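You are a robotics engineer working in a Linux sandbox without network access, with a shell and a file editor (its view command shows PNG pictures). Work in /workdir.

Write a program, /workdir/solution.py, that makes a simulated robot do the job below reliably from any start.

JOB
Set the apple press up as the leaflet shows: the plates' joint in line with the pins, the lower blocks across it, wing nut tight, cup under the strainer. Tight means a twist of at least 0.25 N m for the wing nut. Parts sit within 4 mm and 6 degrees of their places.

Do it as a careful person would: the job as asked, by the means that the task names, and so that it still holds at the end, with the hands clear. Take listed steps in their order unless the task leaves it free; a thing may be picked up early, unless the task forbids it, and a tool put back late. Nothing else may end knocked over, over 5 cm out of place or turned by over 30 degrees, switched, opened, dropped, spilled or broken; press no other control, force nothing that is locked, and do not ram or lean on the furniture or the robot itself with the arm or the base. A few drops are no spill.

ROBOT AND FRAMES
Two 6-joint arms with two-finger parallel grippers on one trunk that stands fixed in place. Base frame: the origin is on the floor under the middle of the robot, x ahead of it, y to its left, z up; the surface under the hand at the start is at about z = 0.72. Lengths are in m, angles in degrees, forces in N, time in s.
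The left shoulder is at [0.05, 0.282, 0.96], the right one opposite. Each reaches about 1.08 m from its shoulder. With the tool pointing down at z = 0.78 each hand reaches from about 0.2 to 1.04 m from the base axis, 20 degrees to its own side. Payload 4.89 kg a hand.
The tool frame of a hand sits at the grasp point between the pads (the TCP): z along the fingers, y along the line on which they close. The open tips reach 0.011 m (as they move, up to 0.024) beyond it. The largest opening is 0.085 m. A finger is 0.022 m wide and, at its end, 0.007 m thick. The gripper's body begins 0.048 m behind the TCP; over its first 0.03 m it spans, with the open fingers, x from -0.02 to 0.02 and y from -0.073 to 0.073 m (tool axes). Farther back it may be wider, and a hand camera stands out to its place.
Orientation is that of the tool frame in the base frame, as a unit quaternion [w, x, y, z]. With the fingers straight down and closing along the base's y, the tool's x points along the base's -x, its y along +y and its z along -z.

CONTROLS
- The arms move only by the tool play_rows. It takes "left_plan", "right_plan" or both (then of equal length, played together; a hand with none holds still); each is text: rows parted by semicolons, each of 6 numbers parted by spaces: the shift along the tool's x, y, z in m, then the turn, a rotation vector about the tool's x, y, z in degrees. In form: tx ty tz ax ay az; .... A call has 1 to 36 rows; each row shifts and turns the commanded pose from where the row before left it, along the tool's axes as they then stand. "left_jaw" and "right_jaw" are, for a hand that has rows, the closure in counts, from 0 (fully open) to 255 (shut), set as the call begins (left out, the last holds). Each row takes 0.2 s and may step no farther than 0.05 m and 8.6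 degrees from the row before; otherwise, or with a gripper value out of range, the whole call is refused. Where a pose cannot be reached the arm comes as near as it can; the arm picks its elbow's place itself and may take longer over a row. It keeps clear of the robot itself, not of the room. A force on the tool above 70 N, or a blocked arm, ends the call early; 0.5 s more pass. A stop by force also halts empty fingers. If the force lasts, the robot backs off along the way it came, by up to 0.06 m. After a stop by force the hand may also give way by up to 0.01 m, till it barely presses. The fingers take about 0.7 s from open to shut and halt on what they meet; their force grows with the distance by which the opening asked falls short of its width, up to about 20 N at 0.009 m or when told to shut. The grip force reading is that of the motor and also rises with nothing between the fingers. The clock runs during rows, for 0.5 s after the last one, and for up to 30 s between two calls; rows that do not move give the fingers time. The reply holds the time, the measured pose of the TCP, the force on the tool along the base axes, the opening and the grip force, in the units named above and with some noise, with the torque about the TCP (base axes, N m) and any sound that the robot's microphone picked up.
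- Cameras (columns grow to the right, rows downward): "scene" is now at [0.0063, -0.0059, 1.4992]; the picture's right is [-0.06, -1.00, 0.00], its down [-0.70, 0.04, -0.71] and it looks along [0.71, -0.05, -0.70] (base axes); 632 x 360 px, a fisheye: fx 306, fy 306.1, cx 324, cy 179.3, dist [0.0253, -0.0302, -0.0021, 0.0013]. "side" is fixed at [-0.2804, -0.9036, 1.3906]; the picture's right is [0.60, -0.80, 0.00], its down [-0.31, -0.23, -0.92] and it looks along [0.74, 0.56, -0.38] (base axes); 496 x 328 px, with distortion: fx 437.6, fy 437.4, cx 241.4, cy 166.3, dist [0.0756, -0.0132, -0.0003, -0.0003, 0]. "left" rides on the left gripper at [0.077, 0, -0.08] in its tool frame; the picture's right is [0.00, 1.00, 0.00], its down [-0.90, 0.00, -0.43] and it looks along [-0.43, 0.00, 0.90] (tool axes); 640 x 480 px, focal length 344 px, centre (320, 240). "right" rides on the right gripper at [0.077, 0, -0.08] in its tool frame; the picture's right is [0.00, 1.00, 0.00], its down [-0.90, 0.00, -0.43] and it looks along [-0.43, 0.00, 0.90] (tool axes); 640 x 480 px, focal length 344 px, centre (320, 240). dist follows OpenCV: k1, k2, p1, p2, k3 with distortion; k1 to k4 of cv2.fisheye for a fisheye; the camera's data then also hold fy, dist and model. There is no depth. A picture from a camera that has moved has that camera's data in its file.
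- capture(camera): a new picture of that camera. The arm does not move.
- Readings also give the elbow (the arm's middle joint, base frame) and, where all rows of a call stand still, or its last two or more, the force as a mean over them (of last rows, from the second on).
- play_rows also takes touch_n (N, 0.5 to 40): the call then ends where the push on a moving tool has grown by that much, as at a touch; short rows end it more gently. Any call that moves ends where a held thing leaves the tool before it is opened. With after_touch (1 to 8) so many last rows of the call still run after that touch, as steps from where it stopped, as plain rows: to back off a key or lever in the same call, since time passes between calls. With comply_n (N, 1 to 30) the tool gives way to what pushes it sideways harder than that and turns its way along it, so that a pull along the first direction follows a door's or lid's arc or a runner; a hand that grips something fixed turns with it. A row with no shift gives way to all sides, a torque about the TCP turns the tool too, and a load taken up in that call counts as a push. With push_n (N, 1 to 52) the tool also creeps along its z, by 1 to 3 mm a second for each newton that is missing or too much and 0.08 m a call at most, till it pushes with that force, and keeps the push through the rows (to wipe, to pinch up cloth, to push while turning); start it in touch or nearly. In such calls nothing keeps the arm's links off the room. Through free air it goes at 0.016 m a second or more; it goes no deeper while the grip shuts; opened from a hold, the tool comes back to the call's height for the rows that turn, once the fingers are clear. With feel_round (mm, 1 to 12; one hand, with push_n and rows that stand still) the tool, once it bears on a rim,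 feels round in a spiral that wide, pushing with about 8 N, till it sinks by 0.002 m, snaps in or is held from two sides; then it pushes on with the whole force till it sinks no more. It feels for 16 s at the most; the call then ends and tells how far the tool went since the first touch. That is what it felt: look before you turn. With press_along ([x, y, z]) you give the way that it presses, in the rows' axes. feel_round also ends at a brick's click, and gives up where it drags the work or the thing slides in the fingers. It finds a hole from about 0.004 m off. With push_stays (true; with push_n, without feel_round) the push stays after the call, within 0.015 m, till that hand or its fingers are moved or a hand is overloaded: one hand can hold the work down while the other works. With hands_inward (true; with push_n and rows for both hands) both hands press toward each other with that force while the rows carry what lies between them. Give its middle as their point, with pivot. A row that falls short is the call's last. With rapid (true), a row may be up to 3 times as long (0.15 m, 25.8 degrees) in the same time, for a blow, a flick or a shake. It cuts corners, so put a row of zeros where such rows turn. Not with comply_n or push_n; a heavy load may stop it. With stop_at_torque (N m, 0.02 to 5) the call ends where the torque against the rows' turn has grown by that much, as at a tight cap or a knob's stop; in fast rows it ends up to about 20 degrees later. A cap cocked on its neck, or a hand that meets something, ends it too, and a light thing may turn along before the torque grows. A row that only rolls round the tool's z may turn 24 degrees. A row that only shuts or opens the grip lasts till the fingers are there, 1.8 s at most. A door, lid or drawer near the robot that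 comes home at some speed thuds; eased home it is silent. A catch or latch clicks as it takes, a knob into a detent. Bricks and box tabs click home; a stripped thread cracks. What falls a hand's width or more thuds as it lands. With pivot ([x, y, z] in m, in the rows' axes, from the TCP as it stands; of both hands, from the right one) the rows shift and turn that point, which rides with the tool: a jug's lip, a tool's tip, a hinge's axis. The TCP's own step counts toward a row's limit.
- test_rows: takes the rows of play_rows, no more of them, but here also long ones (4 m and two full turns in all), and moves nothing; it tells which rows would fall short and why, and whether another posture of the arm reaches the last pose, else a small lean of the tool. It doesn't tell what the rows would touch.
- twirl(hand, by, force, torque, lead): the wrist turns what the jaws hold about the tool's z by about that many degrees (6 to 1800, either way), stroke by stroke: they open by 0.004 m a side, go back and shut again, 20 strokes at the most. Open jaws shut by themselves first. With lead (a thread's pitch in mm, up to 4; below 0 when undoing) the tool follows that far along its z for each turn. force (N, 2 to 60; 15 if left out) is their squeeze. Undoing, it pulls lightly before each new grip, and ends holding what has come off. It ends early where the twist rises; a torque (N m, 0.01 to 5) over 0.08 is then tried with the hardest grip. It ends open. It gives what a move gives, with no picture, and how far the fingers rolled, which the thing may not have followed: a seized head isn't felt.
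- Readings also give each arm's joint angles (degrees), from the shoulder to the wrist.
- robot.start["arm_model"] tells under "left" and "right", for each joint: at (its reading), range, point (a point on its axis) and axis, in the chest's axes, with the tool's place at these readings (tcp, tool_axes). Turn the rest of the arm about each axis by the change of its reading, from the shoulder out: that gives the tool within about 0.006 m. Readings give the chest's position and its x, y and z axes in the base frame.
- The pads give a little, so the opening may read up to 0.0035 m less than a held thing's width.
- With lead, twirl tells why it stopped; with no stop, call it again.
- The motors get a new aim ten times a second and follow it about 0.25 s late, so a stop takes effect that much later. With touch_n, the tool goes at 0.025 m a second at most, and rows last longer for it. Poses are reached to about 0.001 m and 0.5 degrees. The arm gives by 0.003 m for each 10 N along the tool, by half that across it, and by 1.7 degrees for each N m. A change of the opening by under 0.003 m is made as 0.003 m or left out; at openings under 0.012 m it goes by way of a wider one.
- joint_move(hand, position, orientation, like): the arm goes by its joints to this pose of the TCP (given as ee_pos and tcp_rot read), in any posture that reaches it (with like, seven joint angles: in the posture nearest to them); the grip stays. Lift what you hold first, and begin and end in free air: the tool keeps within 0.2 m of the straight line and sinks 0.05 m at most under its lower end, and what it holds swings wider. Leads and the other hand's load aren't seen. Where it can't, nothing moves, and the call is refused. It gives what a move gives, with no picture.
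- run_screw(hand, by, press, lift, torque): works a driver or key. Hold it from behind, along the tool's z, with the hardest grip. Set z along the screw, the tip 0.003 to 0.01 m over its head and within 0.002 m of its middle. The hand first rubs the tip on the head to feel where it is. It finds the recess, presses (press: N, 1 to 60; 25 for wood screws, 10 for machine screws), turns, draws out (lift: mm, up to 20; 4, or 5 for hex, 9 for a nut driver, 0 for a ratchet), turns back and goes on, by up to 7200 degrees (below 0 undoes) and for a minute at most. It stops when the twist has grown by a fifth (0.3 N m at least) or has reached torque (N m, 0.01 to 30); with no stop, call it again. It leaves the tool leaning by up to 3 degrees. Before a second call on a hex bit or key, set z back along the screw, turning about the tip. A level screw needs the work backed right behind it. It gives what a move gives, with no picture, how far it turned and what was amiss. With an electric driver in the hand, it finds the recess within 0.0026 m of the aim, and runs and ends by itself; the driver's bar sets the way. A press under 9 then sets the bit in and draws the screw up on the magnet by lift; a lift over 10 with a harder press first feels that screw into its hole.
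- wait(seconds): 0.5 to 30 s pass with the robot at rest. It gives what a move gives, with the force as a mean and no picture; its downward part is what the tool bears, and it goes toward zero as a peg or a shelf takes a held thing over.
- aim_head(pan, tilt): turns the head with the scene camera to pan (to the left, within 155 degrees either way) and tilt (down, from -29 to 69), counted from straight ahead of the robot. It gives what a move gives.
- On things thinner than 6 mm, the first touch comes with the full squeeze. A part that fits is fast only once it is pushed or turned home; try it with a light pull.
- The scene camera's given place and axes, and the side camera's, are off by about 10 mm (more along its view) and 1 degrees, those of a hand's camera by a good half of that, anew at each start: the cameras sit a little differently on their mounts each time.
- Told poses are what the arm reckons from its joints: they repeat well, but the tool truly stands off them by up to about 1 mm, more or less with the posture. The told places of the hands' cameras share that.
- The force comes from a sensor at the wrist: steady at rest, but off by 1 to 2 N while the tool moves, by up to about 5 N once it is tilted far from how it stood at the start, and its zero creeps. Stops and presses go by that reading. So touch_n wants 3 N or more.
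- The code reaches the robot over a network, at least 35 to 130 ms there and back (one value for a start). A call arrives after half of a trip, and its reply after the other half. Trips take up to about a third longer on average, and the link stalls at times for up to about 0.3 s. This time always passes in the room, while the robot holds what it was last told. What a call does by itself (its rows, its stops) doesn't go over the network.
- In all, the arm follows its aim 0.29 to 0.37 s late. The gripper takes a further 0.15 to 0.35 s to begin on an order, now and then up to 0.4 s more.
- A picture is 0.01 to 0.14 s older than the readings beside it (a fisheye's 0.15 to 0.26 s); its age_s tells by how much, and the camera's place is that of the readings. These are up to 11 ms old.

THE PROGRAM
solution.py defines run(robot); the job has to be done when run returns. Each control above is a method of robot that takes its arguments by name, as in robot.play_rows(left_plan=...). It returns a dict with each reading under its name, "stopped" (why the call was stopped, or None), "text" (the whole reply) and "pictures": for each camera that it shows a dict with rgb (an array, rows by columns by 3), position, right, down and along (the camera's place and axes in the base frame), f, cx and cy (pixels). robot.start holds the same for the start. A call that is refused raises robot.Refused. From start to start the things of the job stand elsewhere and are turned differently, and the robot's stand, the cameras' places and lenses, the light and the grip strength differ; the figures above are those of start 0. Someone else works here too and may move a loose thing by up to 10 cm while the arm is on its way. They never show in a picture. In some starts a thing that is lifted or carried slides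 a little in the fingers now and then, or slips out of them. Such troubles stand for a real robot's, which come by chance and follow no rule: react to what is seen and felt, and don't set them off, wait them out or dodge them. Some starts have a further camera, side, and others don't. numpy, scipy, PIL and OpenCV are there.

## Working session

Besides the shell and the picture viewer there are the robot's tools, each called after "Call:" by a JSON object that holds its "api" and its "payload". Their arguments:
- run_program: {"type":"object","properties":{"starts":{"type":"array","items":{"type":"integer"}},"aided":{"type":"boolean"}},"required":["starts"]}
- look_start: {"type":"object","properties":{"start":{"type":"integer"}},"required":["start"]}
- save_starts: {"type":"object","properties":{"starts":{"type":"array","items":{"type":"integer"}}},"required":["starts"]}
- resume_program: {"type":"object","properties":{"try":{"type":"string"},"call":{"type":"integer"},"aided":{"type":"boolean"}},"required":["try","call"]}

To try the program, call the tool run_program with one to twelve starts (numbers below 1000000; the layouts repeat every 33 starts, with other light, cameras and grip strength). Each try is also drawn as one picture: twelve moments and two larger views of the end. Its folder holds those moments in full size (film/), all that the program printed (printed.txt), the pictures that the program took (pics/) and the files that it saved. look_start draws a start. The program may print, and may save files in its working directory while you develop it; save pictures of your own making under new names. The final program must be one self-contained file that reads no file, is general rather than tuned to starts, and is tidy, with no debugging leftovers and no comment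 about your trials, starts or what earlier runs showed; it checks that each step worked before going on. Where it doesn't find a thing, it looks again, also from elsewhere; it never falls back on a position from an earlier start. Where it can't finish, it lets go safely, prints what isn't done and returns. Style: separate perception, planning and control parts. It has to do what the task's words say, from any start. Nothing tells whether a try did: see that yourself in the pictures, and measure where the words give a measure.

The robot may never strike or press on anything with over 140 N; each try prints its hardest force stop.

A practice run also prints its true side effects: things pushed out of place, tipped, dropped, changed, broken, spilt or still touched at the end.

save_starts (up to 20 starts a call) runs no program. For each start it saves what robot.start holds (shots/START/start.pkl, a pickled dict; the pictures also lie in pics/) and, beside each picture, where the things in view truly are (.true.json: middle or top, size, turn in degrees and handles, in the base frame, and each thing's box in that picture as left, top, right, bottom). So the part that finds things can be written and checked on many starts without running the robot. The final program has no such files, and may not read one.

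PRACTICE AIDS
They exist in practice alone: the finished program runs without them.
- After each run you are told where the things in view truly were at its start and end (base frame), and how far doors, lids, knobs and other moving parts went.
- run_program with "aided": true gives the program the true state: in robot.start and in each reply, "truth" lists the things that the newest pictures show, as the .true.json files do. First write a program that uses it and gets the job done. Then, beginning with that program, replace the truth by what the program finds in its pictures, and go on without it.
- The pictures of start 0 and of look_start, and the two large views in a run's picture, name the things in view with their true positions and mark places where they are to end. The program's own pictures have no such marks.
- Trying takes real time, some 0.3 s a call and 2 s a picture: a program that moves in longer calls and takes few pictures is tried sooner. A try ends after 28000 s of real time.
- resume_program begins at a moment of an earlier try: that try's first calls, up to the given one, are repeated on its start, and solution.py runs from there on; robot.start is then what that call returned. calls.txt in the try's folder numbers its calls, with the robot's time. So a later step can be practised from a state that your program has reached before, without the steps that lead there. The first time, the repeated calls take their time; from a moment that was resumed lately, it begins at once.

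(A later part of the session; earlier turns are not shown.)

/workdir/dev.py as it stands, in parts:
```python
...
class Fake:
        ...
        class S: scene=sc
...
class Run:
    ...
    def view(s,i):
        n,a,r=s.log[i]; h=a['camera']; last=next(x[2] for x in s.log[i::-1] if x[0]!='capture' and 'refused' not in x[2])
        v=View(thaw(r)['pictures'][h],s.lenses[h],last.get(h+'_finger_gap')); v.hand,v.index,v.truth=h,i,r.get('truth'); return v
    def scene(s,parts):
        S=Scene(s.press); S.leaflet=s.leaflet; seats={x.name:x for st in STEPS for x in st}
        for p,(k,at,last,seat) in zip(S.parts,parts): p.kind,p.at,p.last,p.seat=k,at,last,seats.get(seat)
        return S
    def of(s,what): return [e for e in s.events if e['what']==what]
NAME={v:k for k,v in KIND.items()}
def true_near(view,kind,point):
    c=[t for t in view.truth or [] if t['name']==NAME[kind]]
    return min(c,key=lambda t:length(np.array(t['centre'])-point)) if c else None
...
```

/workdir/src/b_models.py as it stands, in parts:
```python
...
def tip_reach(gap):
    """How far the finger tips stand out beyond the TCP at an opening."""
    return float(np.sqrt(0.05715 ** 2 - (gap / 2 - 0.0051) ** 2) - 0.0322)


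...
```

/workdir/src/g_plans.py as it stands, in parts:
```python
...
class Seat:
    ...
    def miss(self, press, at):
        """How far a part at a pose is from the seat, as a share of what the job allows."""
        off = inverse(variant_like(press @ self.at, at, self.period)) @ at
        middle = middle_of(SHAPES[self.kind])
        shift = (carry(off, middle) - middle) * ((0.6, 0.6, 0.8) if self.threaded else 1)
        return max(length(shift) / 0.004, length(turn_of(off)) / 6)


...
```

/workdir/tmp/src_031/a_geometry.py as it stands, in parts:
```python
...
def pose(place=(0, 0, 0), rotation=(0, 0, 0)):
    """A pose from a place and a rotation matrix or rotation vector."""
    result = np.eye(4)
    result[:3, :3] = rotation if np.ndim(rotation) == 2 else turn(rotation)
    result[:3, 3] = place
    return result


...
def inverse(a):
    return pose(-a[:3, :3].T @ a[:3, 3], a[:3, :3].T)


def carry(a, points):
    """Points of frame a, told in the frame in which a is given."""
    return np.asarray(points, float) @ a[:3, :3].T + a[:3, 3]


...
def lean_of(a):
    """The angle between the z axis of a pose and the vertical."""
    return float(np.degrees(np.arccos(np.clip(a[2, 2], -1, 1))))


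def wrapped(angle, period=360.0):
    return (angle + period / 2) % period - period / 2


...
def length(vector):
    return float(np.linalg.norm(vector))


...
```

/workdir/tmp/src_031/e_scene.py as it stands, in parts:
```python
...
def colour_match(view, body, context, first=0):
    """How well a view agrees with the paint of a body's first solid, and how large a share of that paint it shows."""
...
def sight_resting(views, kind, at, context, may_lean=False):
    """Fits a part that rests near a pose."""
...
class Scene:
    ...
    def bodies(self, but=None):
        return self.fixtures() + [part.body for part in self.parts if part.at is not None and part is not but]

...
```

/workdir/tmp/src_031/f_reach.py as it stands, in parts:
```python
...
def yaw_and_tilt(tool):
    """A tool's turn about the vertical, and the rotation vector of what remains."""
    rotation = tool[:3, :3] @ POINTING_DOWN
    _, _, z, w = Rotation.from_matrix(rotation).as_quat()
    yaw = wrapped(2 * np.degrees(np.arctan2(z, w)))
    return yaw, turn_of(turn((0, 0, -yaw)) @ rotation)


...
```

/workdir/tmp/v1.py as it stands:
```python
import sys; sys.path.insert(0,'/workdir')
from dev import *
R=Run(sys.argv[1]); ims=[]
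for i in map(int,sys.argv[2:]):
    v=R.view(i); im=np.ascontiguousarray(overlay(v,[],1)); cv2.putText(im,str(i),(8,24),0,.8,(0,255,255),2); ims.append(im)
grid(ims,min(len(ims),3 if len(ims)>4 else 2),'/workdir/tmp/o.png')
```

```bash
cd /workdir; awk -F'[][]' '$2>=240' runs/032_start63/debug.txt | head -70; cat > tmp/blk.py <<'EOF'
import sys; sys.path.insert(0,'/workdir')
from dev import *
R=Run(sys.argv[1]); last=None
for i,(n,a,r) in enumerate(R.log):
    T=[t for t in r.get('truth') or [] if t['name']==NAME[sys.argv[2]] and t['centre'][2]>float(sys.argv[3])]
    if n=='capture' and T:
        s=sorted((tuple((carry(inverse(R.press),np.array(t['centre']))*1e3).round(1).tolist()),round(t['yaw'],1)) for t in T)
        if s!=last: print(i,s)
        last=s
EOF
python tmp/blk.py 032_start63 block 0.9
```

```text
[240]    lower the front upper block True [0.1 0.6 0.5]
[244]    sits 0.81 [ 0.1 -0.1  0. ] [ 0.  -0.1  0.6] miss 0.1
[244] plan right the rear upper block 1.66 lean 20  [ 281. -124.    0.] [  -0.    0. -172.]
[254] Trying again: the block was not in the fingers.
[260] search block False [257, 260] [ 190. -141.    0.] [   0.    0. -171.]
[260] plan right the rear upper block 1.67 lean 20  [ 190. -141.    0.] [ 0. -0.  9.]
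[272]    held 1 False 0.73 [ 0.  -0.2 -0.2] [ 0.1  0.5 -0.3]
[279]    lower the rear upper block True [-0.4  0.2  0.4]
[283]    sits 0.82 [-1.   0.3  0.2] [-0.  -0.  -0.1] miss 0.27
[283] plan left the pressure disc 1.37 lean 30  [-114.  225.   -0.] [-0.  0. 61.]
[302]    held 1 False 0.88 [-0.4 -0.1  1.2] [-0.5  0.1  0. ]
[309]    lower the pressure disc True [ 0.4  0.5 -0.5]
[313]    sits 0.83 [-0.3  0.1 -0.9] [ 0. -0. -0.] miss 0.19
[313] plan left the washer 1.01 lean 10  [ 335. -195.   -1.] [-0.  0. 60.]
[323] let go 0.0 [ 284. -152.   88.] [-86. 148.   7.]
[326] Trying again: the part has slipped out of the fingers.
[339]    anchor [-0.7 -0.4  0.5] [ 0. -0. -0.]
[342]    anchor [ 0.3 -0.7  0.1] [ 0.1 -0.1 -0. ]
[342]    examine [ 313. -178.   -0.] [ 0. -0. 90.] [339, 342] [ 314. -179.   -1.] [ 0. -0. 90.]
[342] search washer True [331, 334, 339, 342] [ 314. -179.   -1.] [ 0. -0. 90.]
[342] plan right the washer 0.96 lean 10  [ 314. -179.   -1.] [  0.  -0. 120.]
[354]    held 1 False 0.81 [-0.3 -0.   0. ] [-0.  -0.4 -0. ]
[361]    lower the washer True [ 0.1  0.6 -0.9]
[365]    sits 0.73 [ 0.1  0.5 -0.2] [-0. -0.  0.] miss 0.08
[365] plan right the wing nut 0.27 lean 10  [  74. -193.   -0.] [ -0.  -0. 124.]
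[379]    held 1 False 0.59 [-0.5 -0.  -0.1] [-0.1 -0.1  0.6]
[389]    lower the wing nut True [-0.8  0.9 -1.4]
[391]    sits 0.13 [0. 0. 0.] [  0.   0. -70.] miss 0.0
[410] wrench 2171 (np.float64(2196.11722818223), True) of 2250
[412] plan right the strainer 1.2 lean 0  [ 178. -214.   -1.] [ -0.  -0. 120.]
[426]    held 1 False 0.71 [-0.1  0.  -0.2] [ 0. -0.  0.]
[433]    lower the strainer True [ 0.7 -0.  -0.5]
[437]    sits 0.88 [ 0.1 -0.3 -0.2] [-0.   0.   0.1] miss 0.11
[437] plan right the cup 1.22 lean 30  [329.  21.   0.] [  0.  -0. 105.]
[449]    held 1 False 0.71 [0.2 0.4 0.1] [-0.2 -0.3 -0. ]
[457]    lower the cup True [ 0.5 -0.   0.5]
[461]    sits 0.64 [ 0.8 -0.8 -0.1] [-0.  -0.1 -0. ] miss 0.27
[462] The press is set up.
[462] wall 998 cpu 113
183 [((57.2, -0.5, 204.0), -180.0)]
209 [((-57.8, 0.4, 205.0), -180.0)]
233 [((0.2, -59.5, 214.0), -90.0)]
244 [((-0.8, -33.5, 191.0), -90.0)]
272 [((-0.8, -33.5, 191.0), -90.0), ((-0.8, 57.5, 214.0), -90.0)]
283 [((-0.8, -33.5, 191.0), -90.0), ((0.2, 32.5, 191.0), -90.0)]
313 [((-5.8, 31.5, 191.0), -80.0), ((8.2, -34.5, 191.0), -78.0)]
```

```bash
cd /workdir; cat tmp/calls.py; python tmp/calls.py 032_start63 283 314; python tmp/v1.py 032_start63 283 302 313 354
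```

```text
"""calls.py RUN a b : brief listing of calls"""
import sys; sys.path.insert(0,'/workdir')
from dev import *
L=load_log(sys.argv[1])
for i in range(int(sys.argv[2]),int(sys.argv[3])+1):
    n,a,r=L[i]
    if n=='capture': print(i,'capture',a['camera']); continue
    if 'refused' in r: print(i,n,r); continue
    h=next((h for h in('left','right') if h+'_plan' in a),None)
    if h: last=h
    h=h or globals().get('last','left')
    rows=len(a.get(h+'_plan','').split(';')) if h+'_plan' in a else 0
    print(i,n[:4],h[0],rows,{k:v for k,v in a.items() if 'plan' not in k},'t',round(r['time_s'],1),np.round(r[h+'_ee_pos'],4),'gap',r[h+'_finger_gap'],'F',r[h+'_force'],(r['stopped'] or '')[:70], [x for x in r['text'].splitlines() if 'sound' in x.lower() or 'heard' in x.lower()])
283 capture right
284 play r 36 {'right_jaw': 0} t 601.5 [ 0.3428 -0.6288  1.1058] gap 0.0852 F [-0.7, 0.7, -0.5]  []
285 play r 2 {'right_jaw': 0} t 602.5 [ 0.3431 -0.629   1.1058] gap 0.0852 F [-0.4, 0.7, -0.8]  []
286 wait r 0 {'seconds': 0.5} t 603.5 [ 0.3431 -0.629   1.1058] gap 0.0852 F [-0.4, 0.7, -0.7]  []
287 play r 1 {} t 604.4 [ 0.341  -0.6276  1.1099] gap 0.0852 F [-0.7, 0.1, -0.7]  []
288 play l 36 {'left_jaw': 102} t 613.0 [0.973  0.256  0.8498] gap 0.0513 F [-0.2, 0.1, 0.0]  []
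289 play l 6 {'left_jaw': 102} t 614.9 [1.0075 0.1609 0.8241] gap 0.0513 F [0.1, -0.6, 0.0]  []
290 wait l 0 {'seconds': 0.5} t 616.0 [1.0074 0.1609 0.8242] gap 0.0513 F [0.0, -0.6, -0.1]  []
291 capture left
292 play l 1 {} t 617.1 [1.0082 0.1618 0.7999] gap 0.0513 F [-0.5, -1.1, 0.2]  []
293 wait l 0 {'seconds': 0.5} t 618.1 [1.0082 0.1619 0.7996] gap 0.0513 F [-0.2, -1.0, -0.1]  []
294 play l 1 {} t 619.0 [1.0073 0.1609 0.7969] gap 0.0513 F [-0.1, -0.4, 0.0]  []
295 wait l 0 {'seconds': 0.5} t 620.0 [1.0072 0.161  0.7967] gap 0.0513 F [-0.3, -0.8, -0.1]  []
296 play l 1 {} t 620.9 [1.0082 0.1619 0.7914] gap 0.0513 F [0.1, -1.1, -0.3]  []
297 play l 11 {'touch_n': 5.0} t 623.7 [1.0083 0.162  0.7524] gap 0.0513 F [-0.1, -0.5, 0.0]  []
298 play l 3 {'left_jaw': 255} t 625.3 [1.0084 0.1619 0.7525] gap 0.0369 F [0.0, -1.0, 0.6]  []
299 play l 3 {} t 626.7 [1.0081 0.1618 0.7922] gap 0.0369 F [-0.4, -0.9, -4.1]  []
300 play l 22 {} t 631.9 [0.7817 0.0463 1.0196] gap 0.0369 F [0.4, 0.4, -3.1]  []
301 wait l 0 {'seconds': 0.5} t 632.9 [0.7819 0.0463 1.0195] gap 0.0369 F [0.2, 0.5, -3.3]  []
302 capture left
303 play l 1 {} t 634.4 [0.7823 0.0453 1.0198] gap 0.0369 F [-0.1, -0.5, -3.0]  []
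304 wait l 0 {'seconds': 0.5} t 635.5 [0.7827 0.0454 1.0198] gap 0.0369 F [-0.1, -0.4, -3.0]  []
305 play l 1 {} t 636.4 [0.7822 0.0455 1.0196] gap 0.0369 F [-0.3, -0.8, -3.5]  []
306 play l 4 {'touch_n': 5.0} t 637.9 [0.7823 0.0459 1.0053] gap 0.0369 F [0.2, 0.1, -3.0]  []
307 wait l 0 {'seconds': 0.5} t 638.9 [0.7823 0.0459 1.0054] gap 0.0369 F [0.2, -0.3, -2.7]  []
308 play l 1 {} t 639.8 [0.7827 0.0456 1.0057] gap 0.0369 F [-0.1, -0.5, -3.0]  []
309 play l 27 {'touch_n': 5.0} t 646.0 [0.7831 0.0457 0.9556] gap 0.0363 F [0.0, -0.5, -1.7] stopped in row 27 (left hand): the force on the tool changed by as muc []
310 play l 2 {'left_jaw': 125} t 647.4 [0.7831 0.0457 0.9559] gap 0.0441 F [0.0, -0.3, 0.5]  []
311 play l 4 {} t 648.9 [0.7559 0.0519 1.0031] gap 0.0441 F [0.4, -0.1, -0.7]  []
312 wait l 0 {'seconds': 0.5} t 649.9 [0.7558 0.0519 1.0033] gap 0.0441 F [0.5, -0.2, -0.4]  []
313 capture left
314 play l 19 {'left_jaw': 114} t 655.8 [ 0.5897 -0.2899  0.8159] gap 0.0468 F [0.7, -0.7, 0.7]  []
```

View /workdir/tmp/o.png

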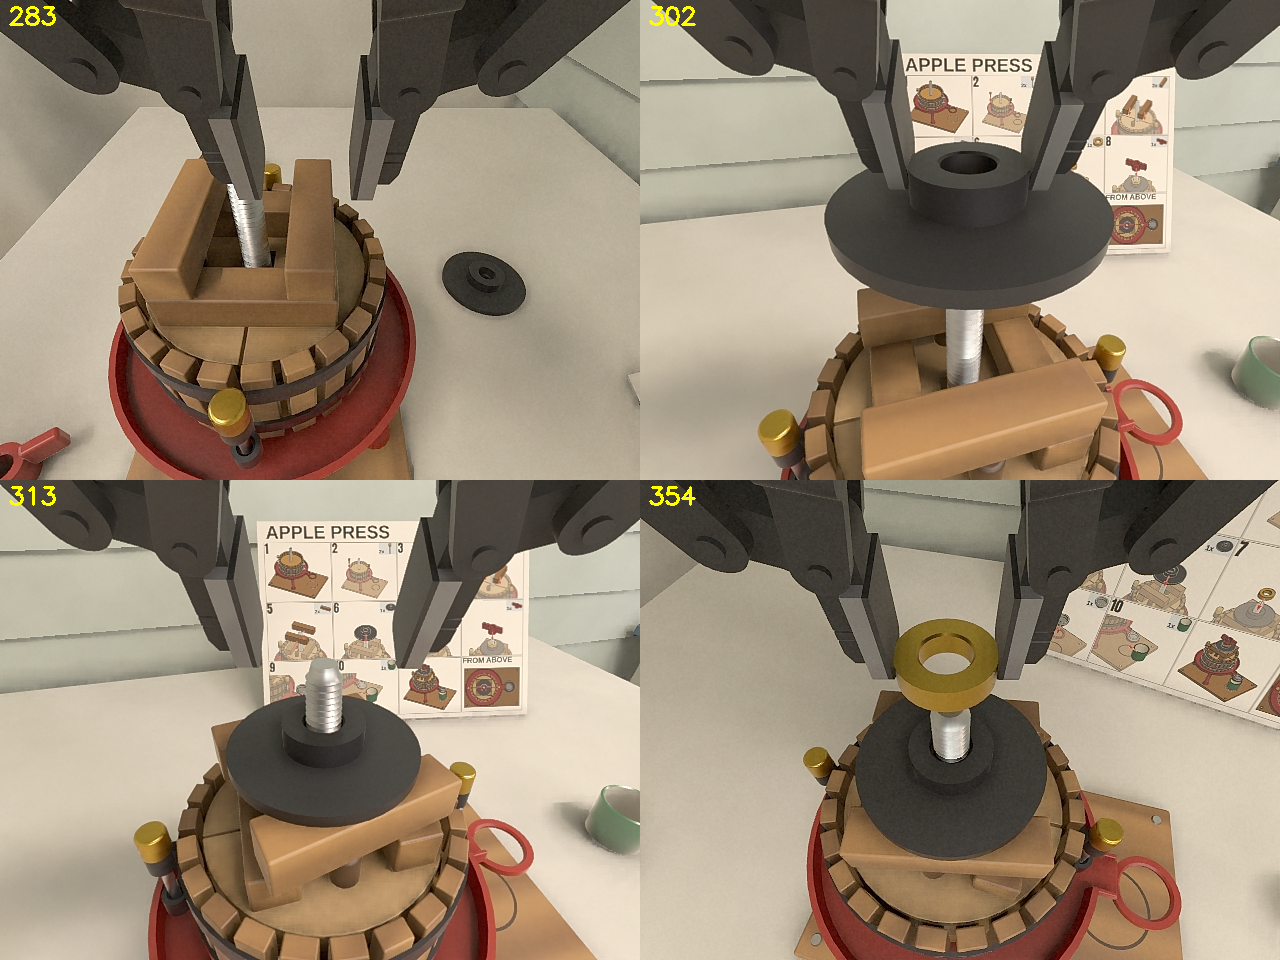

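```bash
cd /workdir; cat > tmp/q.py <<'EOF'
import sys; sys.path.insert(0,'/workdir')
from dev import *
R=Run('032_start63')
for i in range(291,314):
    n,a,r=R.log[i]
    T=[(t['name'][:6],np.round(t['centre'],4).tolist(),round(t['yaw'],1)) for t in r.get('truth') or [] if t['name']==NAME['disc'] or (t['name']==NAME['block'] and t['centre'][2]>.9)]
    if n=='capture': print(i,T); continue
    tool=pose(r['left_ee_pos'],Rotation.from_quat(np.roll(r['left_tcp_rot'],-1)).as_matrix())
    print(i,np.round(yaw_and_tilt(tool)[0],1),np.round(yaw_and_tilt(tool)[1],1),r['left_wrist_torque'],r['left_force'],r['left_finger_gap'],r['left_grip_force'],T if i>308 else '')
print(R.log[309][2]['text'])
print(R.log[309][1]['left_plan'][:200])
print([t for t in R.log[313][2]['truth'] if t['name']==NAME['disc']])
EOF
python tmp/q.py
```

```text
291 [('oak bl', [0.754, 0.046, 0.912], -90.0), ('oak bl', [0.82, 0.045, 0.912], -90.0), ('iron p', [1.012, 0.159, 0.729], -18.0)]
292 -29.4 [  0.2 -30.1  -0. ] [0.16, -0.02, 0.03] [-0.5, -1.1, 0.2] 0.0513 0.0 
293 -29.4 [  0.2 -30.1  -0. ] [0.14, 0.01, 0.01] [-0.2, -1.0, -0.1] 0.0513 0.0 
294 -29.7 [ -0.  -29.7   0. ] [0.06, 0.05, -0.01] [-0.1, -0.4, 0.0] 0.0513 0.2 
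295 -29.7 [ -0.1 -29.6  -0. ] [0.11, 0.01, 0.02] [-0.3, -0.8, -0.1] 0.0513 0.1 
296 -29.4 [  0.2 -30.1  -0. ] [0.14, 0.03, -0.01] [0.1, -1.1, -0.3] 0.0513 0.1 
297 -29.4 [  0.2 -30.1  -0. ] [0.08, 0.06, 0.0] [-0.1, -0.5, 0.0] 0.0513 0.1 
298 -29.4 [  0.3 -30.1  -0. ] [0.18, 0.02, -0.04] [0.0, -1.0, 0.6] 0.0369 31.2 
299 -29.4 [  0.2 -30.1  -0. ] [0.11, -0.04, 0.01] [-0.4, -0.9, -4.1] 0.0369 30.5 
300 -15.0 [ -0.4 -30.   -0. ] [-0.03, 0.12, -0.08] [0.4, 0.4, -3.1] 0.0369 30.8 
301 -15.0 [ -0.4 -30.   -0. ] [-0.04, 0.08, -0.09] [0.2, 0.5, -3.3] 0.0369 30.4 
302 [('oak bl', [0.754, 0.046, 0.912], -90.0), ('oak bl', [0.82, 0.045, 0.912], -90.0), ('iron p', [0.786, 0.045, 0.996], -1.0)]
303 -14.8 [  0.3 -30.4  -0. ] [0.08, 0.06, 0.0] [-0.1, -0.5, -3.0] 0.0369 30.5 
304 -14.8 [  0.3 -30.3  -0. ] [0.07, 0.07, 0.0] [-0.1, -0.4, -3.0] 0.0369 30.2 
305 -15.2 [  0.8 -30.2  -0. ] [0.12, -0.01, 0.03] [-0.3, -0.8, -3.5] 0.0369 30.4 
306 -15.2 [  0.8 -30.2  -0. ] [-0.02, 0.11, -0.03] [0.2, 0.1, -3.0] 0.0369 31.2 
307 -15.2 [  0.8 -30.2  -0. ] [0.04, 0.14, 0.0] [0.2, -0.3, -2.7] 0.0369 30.6 
308 -15.2 [  0.2 -30.2  -0. ] [0.07, 0.08, 0.03] [-0.1, -0.5, -3.0] 0.0369 30.8 
309 -15.2 [  0.3 -30.1  -0. ] [0.09, 0.09, -0.03] [0.0, -0.5, -1.7] 0.0363 30.6 [('oak bl', [0.754, 0.046, 0.912], -90.0), ('oak bl', [0.82, 0.046, 0.912], -90.0), ('iron p', [0.787, 0.045, 0.932], 1.0)]
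310 -15.2 [  0.3 -30.2  -0. ] [0.06, 0.07, -0.04] [0.0, -0.3, 0.5] 0.0441 0.1 [('oak bl', [0.753, 0.037, 0.912], -78.0), ('oak bl', [0.819, 0.051, 0.912], -80.0), ('iron p', [0.787, 0.045, 0.932], 8.0)]
311 -15.2 [  0.3 -30.2  -0. ] [0.02, 0.06, -0.03] [0.4, -0.1, -0.7] 0.0441 0.1 [('oak bl', [0.753, 0.037, 0.912], -78.0), ('oak bl', [0.819, 0.051, 0.912], -80.0), ('iron p', [0.787, 0.045, 0.932], 8.0)]
312 -15.2 [  0.3 -30.2  -0. ] [0.02, 0.09, -0.03] [0.5, -0.2, -0.4] 0.0441 0.1 [('oak bl', [0.753, 0.037, 0.912], -78.0), ('oak bl', [0.819, 0.051, 0.912], -80.0), ('iron p', [0.787, 0.045, 0.932], 8.0)]
313 [('oak bl', [0.753, 0.037, 0.912], -78.0), ('oak bl', [0.819, 0.051, 0.912], -80.0), ('iron p', [0.787, 0.045, 0.932], 8.0)]
time_s: 646.0
left_ee_pos: [0.7831, 0.0457, 0.9556]
left_tcp_rot: [0.258, 0.128, 0.957, -0.032]
left_force: [0.0, -0.5, -1.7]
left_wrist_torque: [0.09, 0.09, -0.03]
left_finger_gap: 0.0363
left_grip_force: 30.6
left_joint angles: [18.5, 36.4, 0.0, 82.2, 148.7, 91.9, 2.7]
left_elbow: [0.2969, 0.3329, 1.3019]
right_ee_pos: [0.3411, -0.6275, 1.1099]
right_tcp_rot: [0.003, 0.489, 0.872, 0.0]
right_force: [-1.3, 0.4, -0.2]
right_wrist_torque: [-0.09, -0.2, 0.02]
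right_finger_gap: 0.0852
right_grip_force: 0.0
right_joint angles: [-59.0, -23.7, 0.0, 113.3, 89.9, 89.9, -0.5]
right_elbow: [-0.0218, -0.2701, 1.3493]
left joints allow a turn about the tool's z of: [170.0, -170.0]
chest position: [-0.0001, -0.0003, 0.96]
chest axes: [[1.0, 0.0, -0.0001], [0.0, 1.0, 0.0], [0.0001, 0.0, 1.0]]
head pan, tilt: [-6.5, 56.0]
stopped in row 27 (left hand): the force on the tool changed by as much as was asked; the commanded pose now lies on the row's line, as far along as the tool got
0.00099 -0.00002 0.00171 0.00000 0.00000 0.00000; 0.00099 -0.00002 0.00171 0.00000 0.00000 0.00000; 0.00099 -0.00002 0.00171 0.00000 0.00000 0.00000; 0.00099 -0.00002 0.00171 0.00000 0.00000 0.00000; 
[{'name': 'iron pressure disc', 'centre': [0.787, 0.045, 0.932], 'size': [0.09, 0.09, 0.018], 'yaw': 8.0, 'tilt': 0, 'foot_top_z': [0.923, 0.941]}]
```

```bash
cd /workdir; cat > tmp/discrel.py <<'EOF'
import sys; sys.path.insert(0,'/workdir')
from dev import *
for d in sorted(glob.glob('/workdir/runs/02[4-9]_*')+glob.glob('/workdir/runs/03*')):
    try: R=Run(d.split('/')[-1]+'')
    except Exception as x: continue
    for e in R.of('release'):
        if e['kind']!=sys.argv[1] or 'free' in e['seat']: continue
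        i=e['call']; h='left' if 'left_plan' in R.log[i][1] else 'right'
        def st(j):
            T=R.log[j][2].get('truth') or []
            D=[t for t in T if t['name']==NAME[sys.argv[1]]]
            return D[0] if D else None,sorted([t for t in T if t['name']==NAME['block'] and t['centre'][2]>.9],key=lambda t:t['centre'][0]+t['centre'][1]*.01)
        (d0,b0),(d1,b1),(d2,b2)=st(i),st(i+1),st(e['end'])
        if d0 is None or d1 is None: continue
        r=R.log[i][2]; tool=pose(r[h+'_ee_pos'],Rotation.from_quat(np.roll(r[h+'_tcp_rot'],-1)).as_matrix())
        low=carry(tool,np.array([(x,0,tip_reach(r[h+'_finger_gap'])) for x in(-.011,.011)]))[:,2].min()
        print(R.name[:13],h[0],'lean',round(180-lean_of(tool)),'gap',r[h+'_finger_gap'],'Fz',r[h+'_force'][2],'tip',round(1e3*(low-d0['foot_top_z'][0]),1),'dyaw',d1['yaw']-d0['yaw'],d2['yaw']-d1['yaw'],[round(wrapped(y['yaw']-x['yaw'])) for x,y in zip(b0,b1)])
EOF
python tmp/discrel.py disc
```

```text
024_start1 r lean 0 gap 0.0377 Fz -1.7 tip 7.4 dyaw 0.0 0.0 [0, 0]
024_start18 r lean 10 gap 0.0352 Fz -2.5 tip 8.3 dyaw 0.0 0.0 [0, 0]
024_start2 l lean 1 gap 0.0371 Fz 0.0 tip 7.2 dyaw 0.0 0.0 [0, 0]
024_start22 l lean 0 gap 0.0352 Fz -2.8 tip 6.6 dyaw 0.0 0.0 [0, 0]
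024_start3 l lean 10 gap 0.0353 Fz -1.5 tip 6.6 dyaw 0.0 0.0 [0, 0]
024_start4 r lean 0 gap 0.0372 Fz -1.8 tip 8.5 dyaw 0.0 0.0 [0, 0]
024_start5 l lean 30 gap 0.0376 Fz -0.3 tip 7.9 dyaw 0.0 0.0 [0, 0]
024_start6 l lean 0 gap 0.0351 Fz -1.6 tip 6.4 dyaw 0.0 0.0 [0, 0]
024_start7 r lean 0 gap 0.0372 Fz -2.2 tip 8.1 dyaw 0.0 0.0 [0, 0]
024_start8 l lean 30 gap 0.0353 Fz -4.0 tip 6.8 dyaw 0.0 0.0 [0, 0]
025_start10 l lean 30 gap 0.038 Fz -0.2 tip 7.0 dyaw 0.0 0.0 [0, 0]
025_start12 l lean 11 gap 0.0352 Fz -2.3 tip 5.3 dyaw 0.0 0.0 [0, 0]
025_start13 l lean 10 gap 0.0377 Fz -1.2 tip 5.6 dyaw 0.0 0.0 [0, 0]
025_start14 l lean 10 gap 0.0353 Fz -1.5 tip 6.6 dyaw 0.0 0.0 [0, 0]
025_start15 l lean 0 gap 0.0372 Fz -1.2 tip 6.4 dyaw 0.0 0.0 [0, 0]
025_start16 l lean 0 gap 0.0353 Fz -3.1 tip 6.9 dyaw 0.0 0.0 [0, 0]
025_start19 l lean 40 gap 0.0353 Fz 5.0 tip 5.6 dyaw 0.0 0.0 [0, 0]
025_start21 l lean 0 gap 0.0354 Fz -1.0 tip 6.2 dyaw 0.0 0.0 [0, 0]
025_start23 l lean 10 gap 0.0375 Fz -1.4 tip 6.2 dyaw 0.0 0.0 [0, 0]
025_start25 l lean 0 gap 0.0353 Fz -1.8 tip 6.6 dyaw 0.0 0.0 [0, 0]
025_start27 l lean 29 gap 0.038 Fz -1.3 tip 6.6 dyaw 0.0 0.0 [0, 0]
027_start0 l lean 10 gap 0.0353 Fz -1.4 tip 6.2 dyaw 0.0 0.0 [0, 0]
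027_start11 l lean 20 gap 0.0367 Fz -1.1 tip 5.0 dyaw 0.0 0.0 [0, 0]
027_start15 l lean 0 gap 0.0372 Fz -1.6 tip 6.4 dyaw 0.0 0.0 [0, 0]
027_start20 l lean 1 gap 0.038 Fz -2.2 tip 5.8 dyaw 0.0 0.0 [0, 0]
027_start29 l lean 20 gap 0.0377 Fz -2.0 tip 6.8 dyaw 0.0 0.0 [0, 0]
027_start31 l lean 30 gap 0.0352 Fz 0.8 tip 6.1 dyaw 0.0 0.0 [0, 0]
027_start32 l lean 10 gap 0.0376 Fz 0.0 tip 5.4 dyaw 0.0 0.0 [0, 0]
027_start9 l lean 0 gap 0.0371 Fz -1.1 tip 6.6 dyaw 0.0 0.0 [0, 0]
029_start33 l lean 10 gap 0.0353 Fz -1.6 tip 5.9 dyaw 0.0 0.0 [0, 0]
029_start34 r lean 0 gap 0.0376 Fz -0.8 tip 8.1 dyaw -1.0 0.0 [0, 0]
029_start35 l lean 0 gap 0.0372 Fz -1.4 tip 6.6 dyaw 0.0 0.0 [0, 0]
029_start36 l lean 10 gap 0.0376 Fz 1.0 tip 5.7 dyaw 0.0 0.0 [0, 0]
029_start37 l lean 0 gap 0.0374 Fz -1.9 tip 9.2 dyaw 0.0 0.0 [0, 0]
029_start38 l lean 30 gap 0.0351 Fz -3.2 tip 7.3 dyaw 0.0 0.0 [0, 0]
029_start39 l lean 1 gap 0.0365 Fz -1.1 tip 6.9 dyaw 0.0 0.0 [0, 0]
029_start40 r lean 0 gap 0.0369 Fz -3.3 tip 8.3 dyaw 0.0 0.0 [0, 0]
029_start41 l lean 40 gap 0.0351 Fz -1.7 tip 6.4 dyaw 0.0 0.0 [0, 0]
029_start42 l lean 0 gap 0.0371 Fz -2.4 tip 5.8 dyaw 0.0 0.0 [0, 0]
029_start43 l lean 30 gap 0.0381 Fz -1.3 tip 6.5 dyaw 0.0 0.0 [0, 0]
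029_start44 l lean 20 gap 0.037 Fz -2.2 tip 5.9 dyaw 0.0 0.0 [0, 0]
031_start45 l lean 10 gap 0.0376 Fz -1.2 tip 5.6 dyaw 1.0 0.0 [0, 0]
031_start46 l lean 10 gap 0.0352 Fz -0.8 tip 4.6 dyaw 0.0 0.0 [0, 0]
031_start47 l lean 10 gap 0.0352 Fz 0.2 tip 6.5 dyaw 0.0 0.0 [0, 0]
031_start48 l lean 0 gap 0.0371 Fz -1.3 tip 5.8 dyaw 0.0 0.0 [0, 0]
031_start49 l lean 0 gap 0.0363 Fz -1.8 tip 6.1 dyaw 0.0 0.0 [0, 0]
031_start50 l lean 20 gap 0.0376 Fz -1.9 tip 6.1 dyaw 0.0 0.0 [0, 0]
031_start51 r lean 10 gap 0.0352 Fz -0.3 tip 5.9 dyaw 0.0 0.0 [0, 0]
031_start52 l lean 40 gap 0.0353 Fz -1.0 tip 6.0 dyaw 0.0 0.0 [0, 0]
031_start53 l lean 0 gap 0.0381 Fz -1.5 tip 6.7 dyaw 0.0 0.0 [0, 0]
031_start54 l lean 0 gap 0.0353 Fz -1.9 tip 6.4 dyaw 0.0 0.0 [0, 0]
031_start55 l lean 0 gap 0.0352 Fz -1.7 tip 6.3 dyaw 0.0 0.0 [0, 0]
031_start56 l lean 10 gap 0.0376 Fz 1.1 tip 6.1 dyaw 0.0 0.0 [0, 0]
032_start53 l lean 0 gap 0.0354 Fz -2.1 tip 6.3 dyaw 0.0 0.0 [0, 0]
032_start57 l lean 10 gap 0.0374 Fz -1.5 tip 6.6 dyaw 0.0 0.0 [0, 0]
032_start58 l lean 0 gap 0.0352 Fz -1.6 tip 5.8 dyaw 0.0 0.0 [0, 0]
032_start59 l lean 10 gap 0.0353 Fz 1.8 tip 5.0 dyaw 0.0 0.0 [0, 0]
032_start60 l lean 40 gap 0.0351 Fz -0.4 tip 5.9 dyaw 0.0 0.0 [0, 0]
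032_start61 l lean 10 gap 0.0377 Fz 3.4 tip 6.7 dyaw 0.0 0.0 [0, 0]
032_start62 l lean 20 gap 0.0376 Fz -0.7 tip 5.9 dyaw 0.0 0.0 [0, 0]
032_start63 l lean 30 gap 0.0363 Fz -1.7 tip 6.8 dyaw 7.0 0.0 [12, 10]
032_start64 l lean 30 gap 0.0352 Fz -0.6 tip 6.2 dyaw 0.0 0.0 [0, 0]
032_start65 l lean 10 gap 0.0373 Fz 0.1 tip 7.8 dyaw 0.0 0.0 [0, 0]
032_start66 l lean 10 gap 0.0364 Fz 2.4 tip 5.5 dyaw 0.0 0.0 [0, 0]
032_start67 r lean 0 gap 0.0377 Fz -2.2 tip 8.7 dyaw 0.0 0.0 [0, 0]
```

```bash
cd /workdir; grep -h "lower the pressure disc" runs/029*/debug.txt runs/03*/debug.txt runs/027*/debug.txt | sed 's/.*disc//' | tr -d '[]' | awk '{printf "%s ", $4}'; echo; cat > tmp/stack.py <<'EOF'
import sys; sys.path.insert(0,'/workdir')
from dev import *
for d in sorted(glob.glob('/workdir/runs/029_*')+glob.glob('/workdir/runs/03[12]*')):
    R=Run(d.split('/')[-1]+'')
    for e in R.of('release'):
        if e['kind']!=sys.argv[1] or 'free' in e['seat']: continue
        i=next(j for j in range(e['call']+1,e['end']+1) if R.log[j][0]=='capture'); v=R.view(i); S=R.scene(e['after']); out=[]
        for p in S.parts:
            if p.kind=='block' and p.at[2,3]>S.floor+.17:
                ctx=S.bodies(p); share=colour_match(v,p.body,ctx)[1]
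                seen=sight_resting([v],'block',p.at,ctx)
                t=true_near(v,'block',p.at[:3,3]+(0,0,.011))
                tm=length(np.array(t['centre'])[:2]-(S.press@p.seat.at)[:2,3])/.004 if t else -1
                out.append(f'share {share:.2f} sup {seen.support:.2f} miss {p.seat.miss(S.press,seen.at):.2f} was {p.seat.miss(S.press,p.at):.2f} true {tm:.2f}')
        print(R.name[:13],' | '.join(sorted(out,reverse=True)))
EOF
python tmp/stack.py disc
```

```text
-0.3 -0.3 -0.6 -1.1 0.3 -0.7 0.1 -0.3 -1. -0.7 -0.1 0.1 -0.5 -1.1 -0.3 -0.9 -0.4 -0.6 0.1 -1.4 -0.2 -0.5 -1. -0.7 -0. -0.6 -0.4 -0.2 -0.1 -0.5 -0.4 -0.5 -0.1 -0.4 -0.5 0.1 0.1 -0.2 0.1 -1. -0.4 -0.2 -0.3 -0.3 
029_start33 share 0.51 sup 0.81 miss 0.25 was 0.18 true 0.11 | share 0.08 sup 0.94 miss 0.44 was 0.17 true 0.10
029_start34 share 0.46 sup 0.84 miss 0.07 was 0.24 true 0.16 | share 0.08 sup 0.85 miss 0.34 was 0.33 true 0.20
029_start35 share 0.46 sup 0.83 miss 0.24 was 0.35 true 0.08 | share 0.10 sup 0.92 miss 0.47 was 0.21 true 0.59
029_start36 share 0.53 sup 0.86 miss 0.30 was 0.06 true 0.32 | share 0.11 sup 0.82 miss 0.26 was 0.11 true 0.09
029_start37 share 0.41 sup 0.88 miss 0.17 was 0.17 true 0.30 | share 0.10 sup 0.92 miss 0.29 was 0.26 true 0.33
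029_start38 share 0.62 sup 0.81 miss 0.17 was 0.28 true 0.34 | share 0.06 sup 0.79 miss 0.23 was 0.16 true 0.34
029_start39 share 0.41 sup 0.87 miss 0.20 was 0.25 true 0.25 | share 0.07 sup 0.81 miss 0.19 was 0.46 true 0.25
029_start40 share 0.40 sup 0.68 miss 0.22 was 0.44 true 0.36 | share 0.11 sup 0.78 miss 0.33 was 0.26 true 0.21
029_start41 share 0.71 sup 0.76 miss 0.33 was 0.33 true 0.29 | share 0.03 sup 0.82 miss 0.94 was 0.25 true 0.30
029_start42 share 0.42 sup 0.86 miss 0.18 was 0.34 true 0.13 | share 0.06 sup 0.82 miss 0.25 was 0.38 true 0.43
029_start43 share 0.66 sup 0.87 miss 0.32 was 0.20 true 0.33 | share 0.04 sup 0.88 miss 0.41 was 0.36 true 0.10
029_start44 share 0.61 sup 0.77 miss 0.22 was 0.26 true 0.50 | share 0.08 sup 0.88 miss 0.20 was 0.29 true 0.16
031_start45 share 0.53 sup 0.88 miss 0.14 was 0.33 true 0.22 | share 0.11 sup 0.92 miss 0.29 was 0.22 true 0.22
031_start46 share 0.52 sup 0.85 miss 0.33 was 0.19 true 0.63 | share 0.10 sup 0.85 miss 0.25 was 0.14 true 0.63
031_start47 share 0.54 sup 0.88 miss 0.32 was 0.17 true 0.32 | share 0.11 sup 0.92 miss 0.45 was 0.12 true 0.12
031_start48 share 0.41 sup 0.80 miss 0.08 was 0.30 true 0.18 | share 0.08 sup 0.76 miss 0.37 was 0.18 true 0.36
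031_start49 share 0.48 sup 0.82 miss 0.26 was 0.28 true 0.42 | share 0.07 sup 0.82 miss 0.19 was 0.27 true 0.35
031_start50 share 0.55 sup 0.87 miss 0.33 was 0.09 true 0.25 | share 0.09 sup 0.85 miss 0.37 was 0.32 true 0.26
031_start51 share 0.56 sup 0.81 miss 0.12 was 0.09 true 0.35 | share 0.08 sup 0.95 miss 0.33 was 0.12 true 0.21
031_start52 share 0.71 sup 0.77 miss 0.64 was 0.11 true 0.25 | share 0.03 sup 0.84 miss 0.96 was 0.16 true 0.29
031_start53 share 0.45 sup 0.87 miss 0.17 was 0.40 true 0.13 | share 0.09 sup 0.90 miss 0.28 was 0.19 true 0.54
031_start54 share 0.43 sup 0.84 miss 0.33 was 0.16 true 0.43 | share 0.06 sup 0.85 miss 0.30 was 0.26 true 0.23
031_start55 share 0.46 sup 0.77 miss 0.20 was 0.17 true 0.25 | share 0.04 sup 0.84 miss 0.45 was 0.17 true 0.40
031_start56 share 0.54 sup 0.83 miss 0.23 was 0.15 true 0.18 | share 0.09 sup 0.88 miss 0.44 was 0.08 true 0.16
032_start53 share 0.42 sup 0.90 miss 0.08 was 0.56 true 0.14 | share 0.09 sup 0.87 miss 0.22 was 0.17 true 0.29
032_start57 share 0.55 sup 0.75 miss 0.33 was 0.10 true 0.13 | share 0.05 sup 0.94 miss 0.47 was 0.39 true 0.33
032_start58 share 0.45 sup 0.88 miss 0.25 was 0.04 true 0.47 | share 0.03 sup 0.82 miss 0.55 was 0.30 true 0.36
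032_start59 share 0.52 sup 0.89 miss 0.14 was 0.24 true 0.35 | share 0.10 sup 0.92 miss 0.41 was 0.40 true 0.33
032_start60 share 0.72 sup 0.78 miss 0.52 was 0.13 true 0.10 | share 0.02 sup 0.81 miss 0.94 was 0.33 true 0.12
032_start61 share 0.54 sup 0.81 miss 0.37 was 0.15 true 0.39 | share 0.08 sup 0.95 miss 0.22 was 0.38 true 0.21
032_start62 share 0.56 sup 0.86 miss 0.32 was 0.17 true 0.19 | share 0.08 sup 0.94 miss 0.35 was 0.57 true 0.38
032_start63 share 0.63 sup 0.46 miss 2.21 was 0.10 true 2.09 | share 0.05 sup 0.83 miss 2.08 was 0.27 true 1.50
032_start64 share 0.66 sup 0.83 miss 0.35 was 0.16 true 0.32 | share 0.05 sup 0.97 miss 0.34 was 0.35 true 0.08
032_start65 share 0.52 sup 0.87 miss 0.29 was 0.09 true 0.44 | share 0.12 sup 0.88 miss 0.44 was 0.20 true 0.40
032_start66 share 0.54 sup 0.75 miss 0.29 was 0.09 true 0.36 | share 0.07 sup 0.86 miss 0.34 was 0.17 true 0.25
032_start67 share 0.42 sup 0.84 miss 0.09 was 0.30 true 0.28 | share 0.07 sup 0.73 miss 0.32 was 0.14 true 0.25
```

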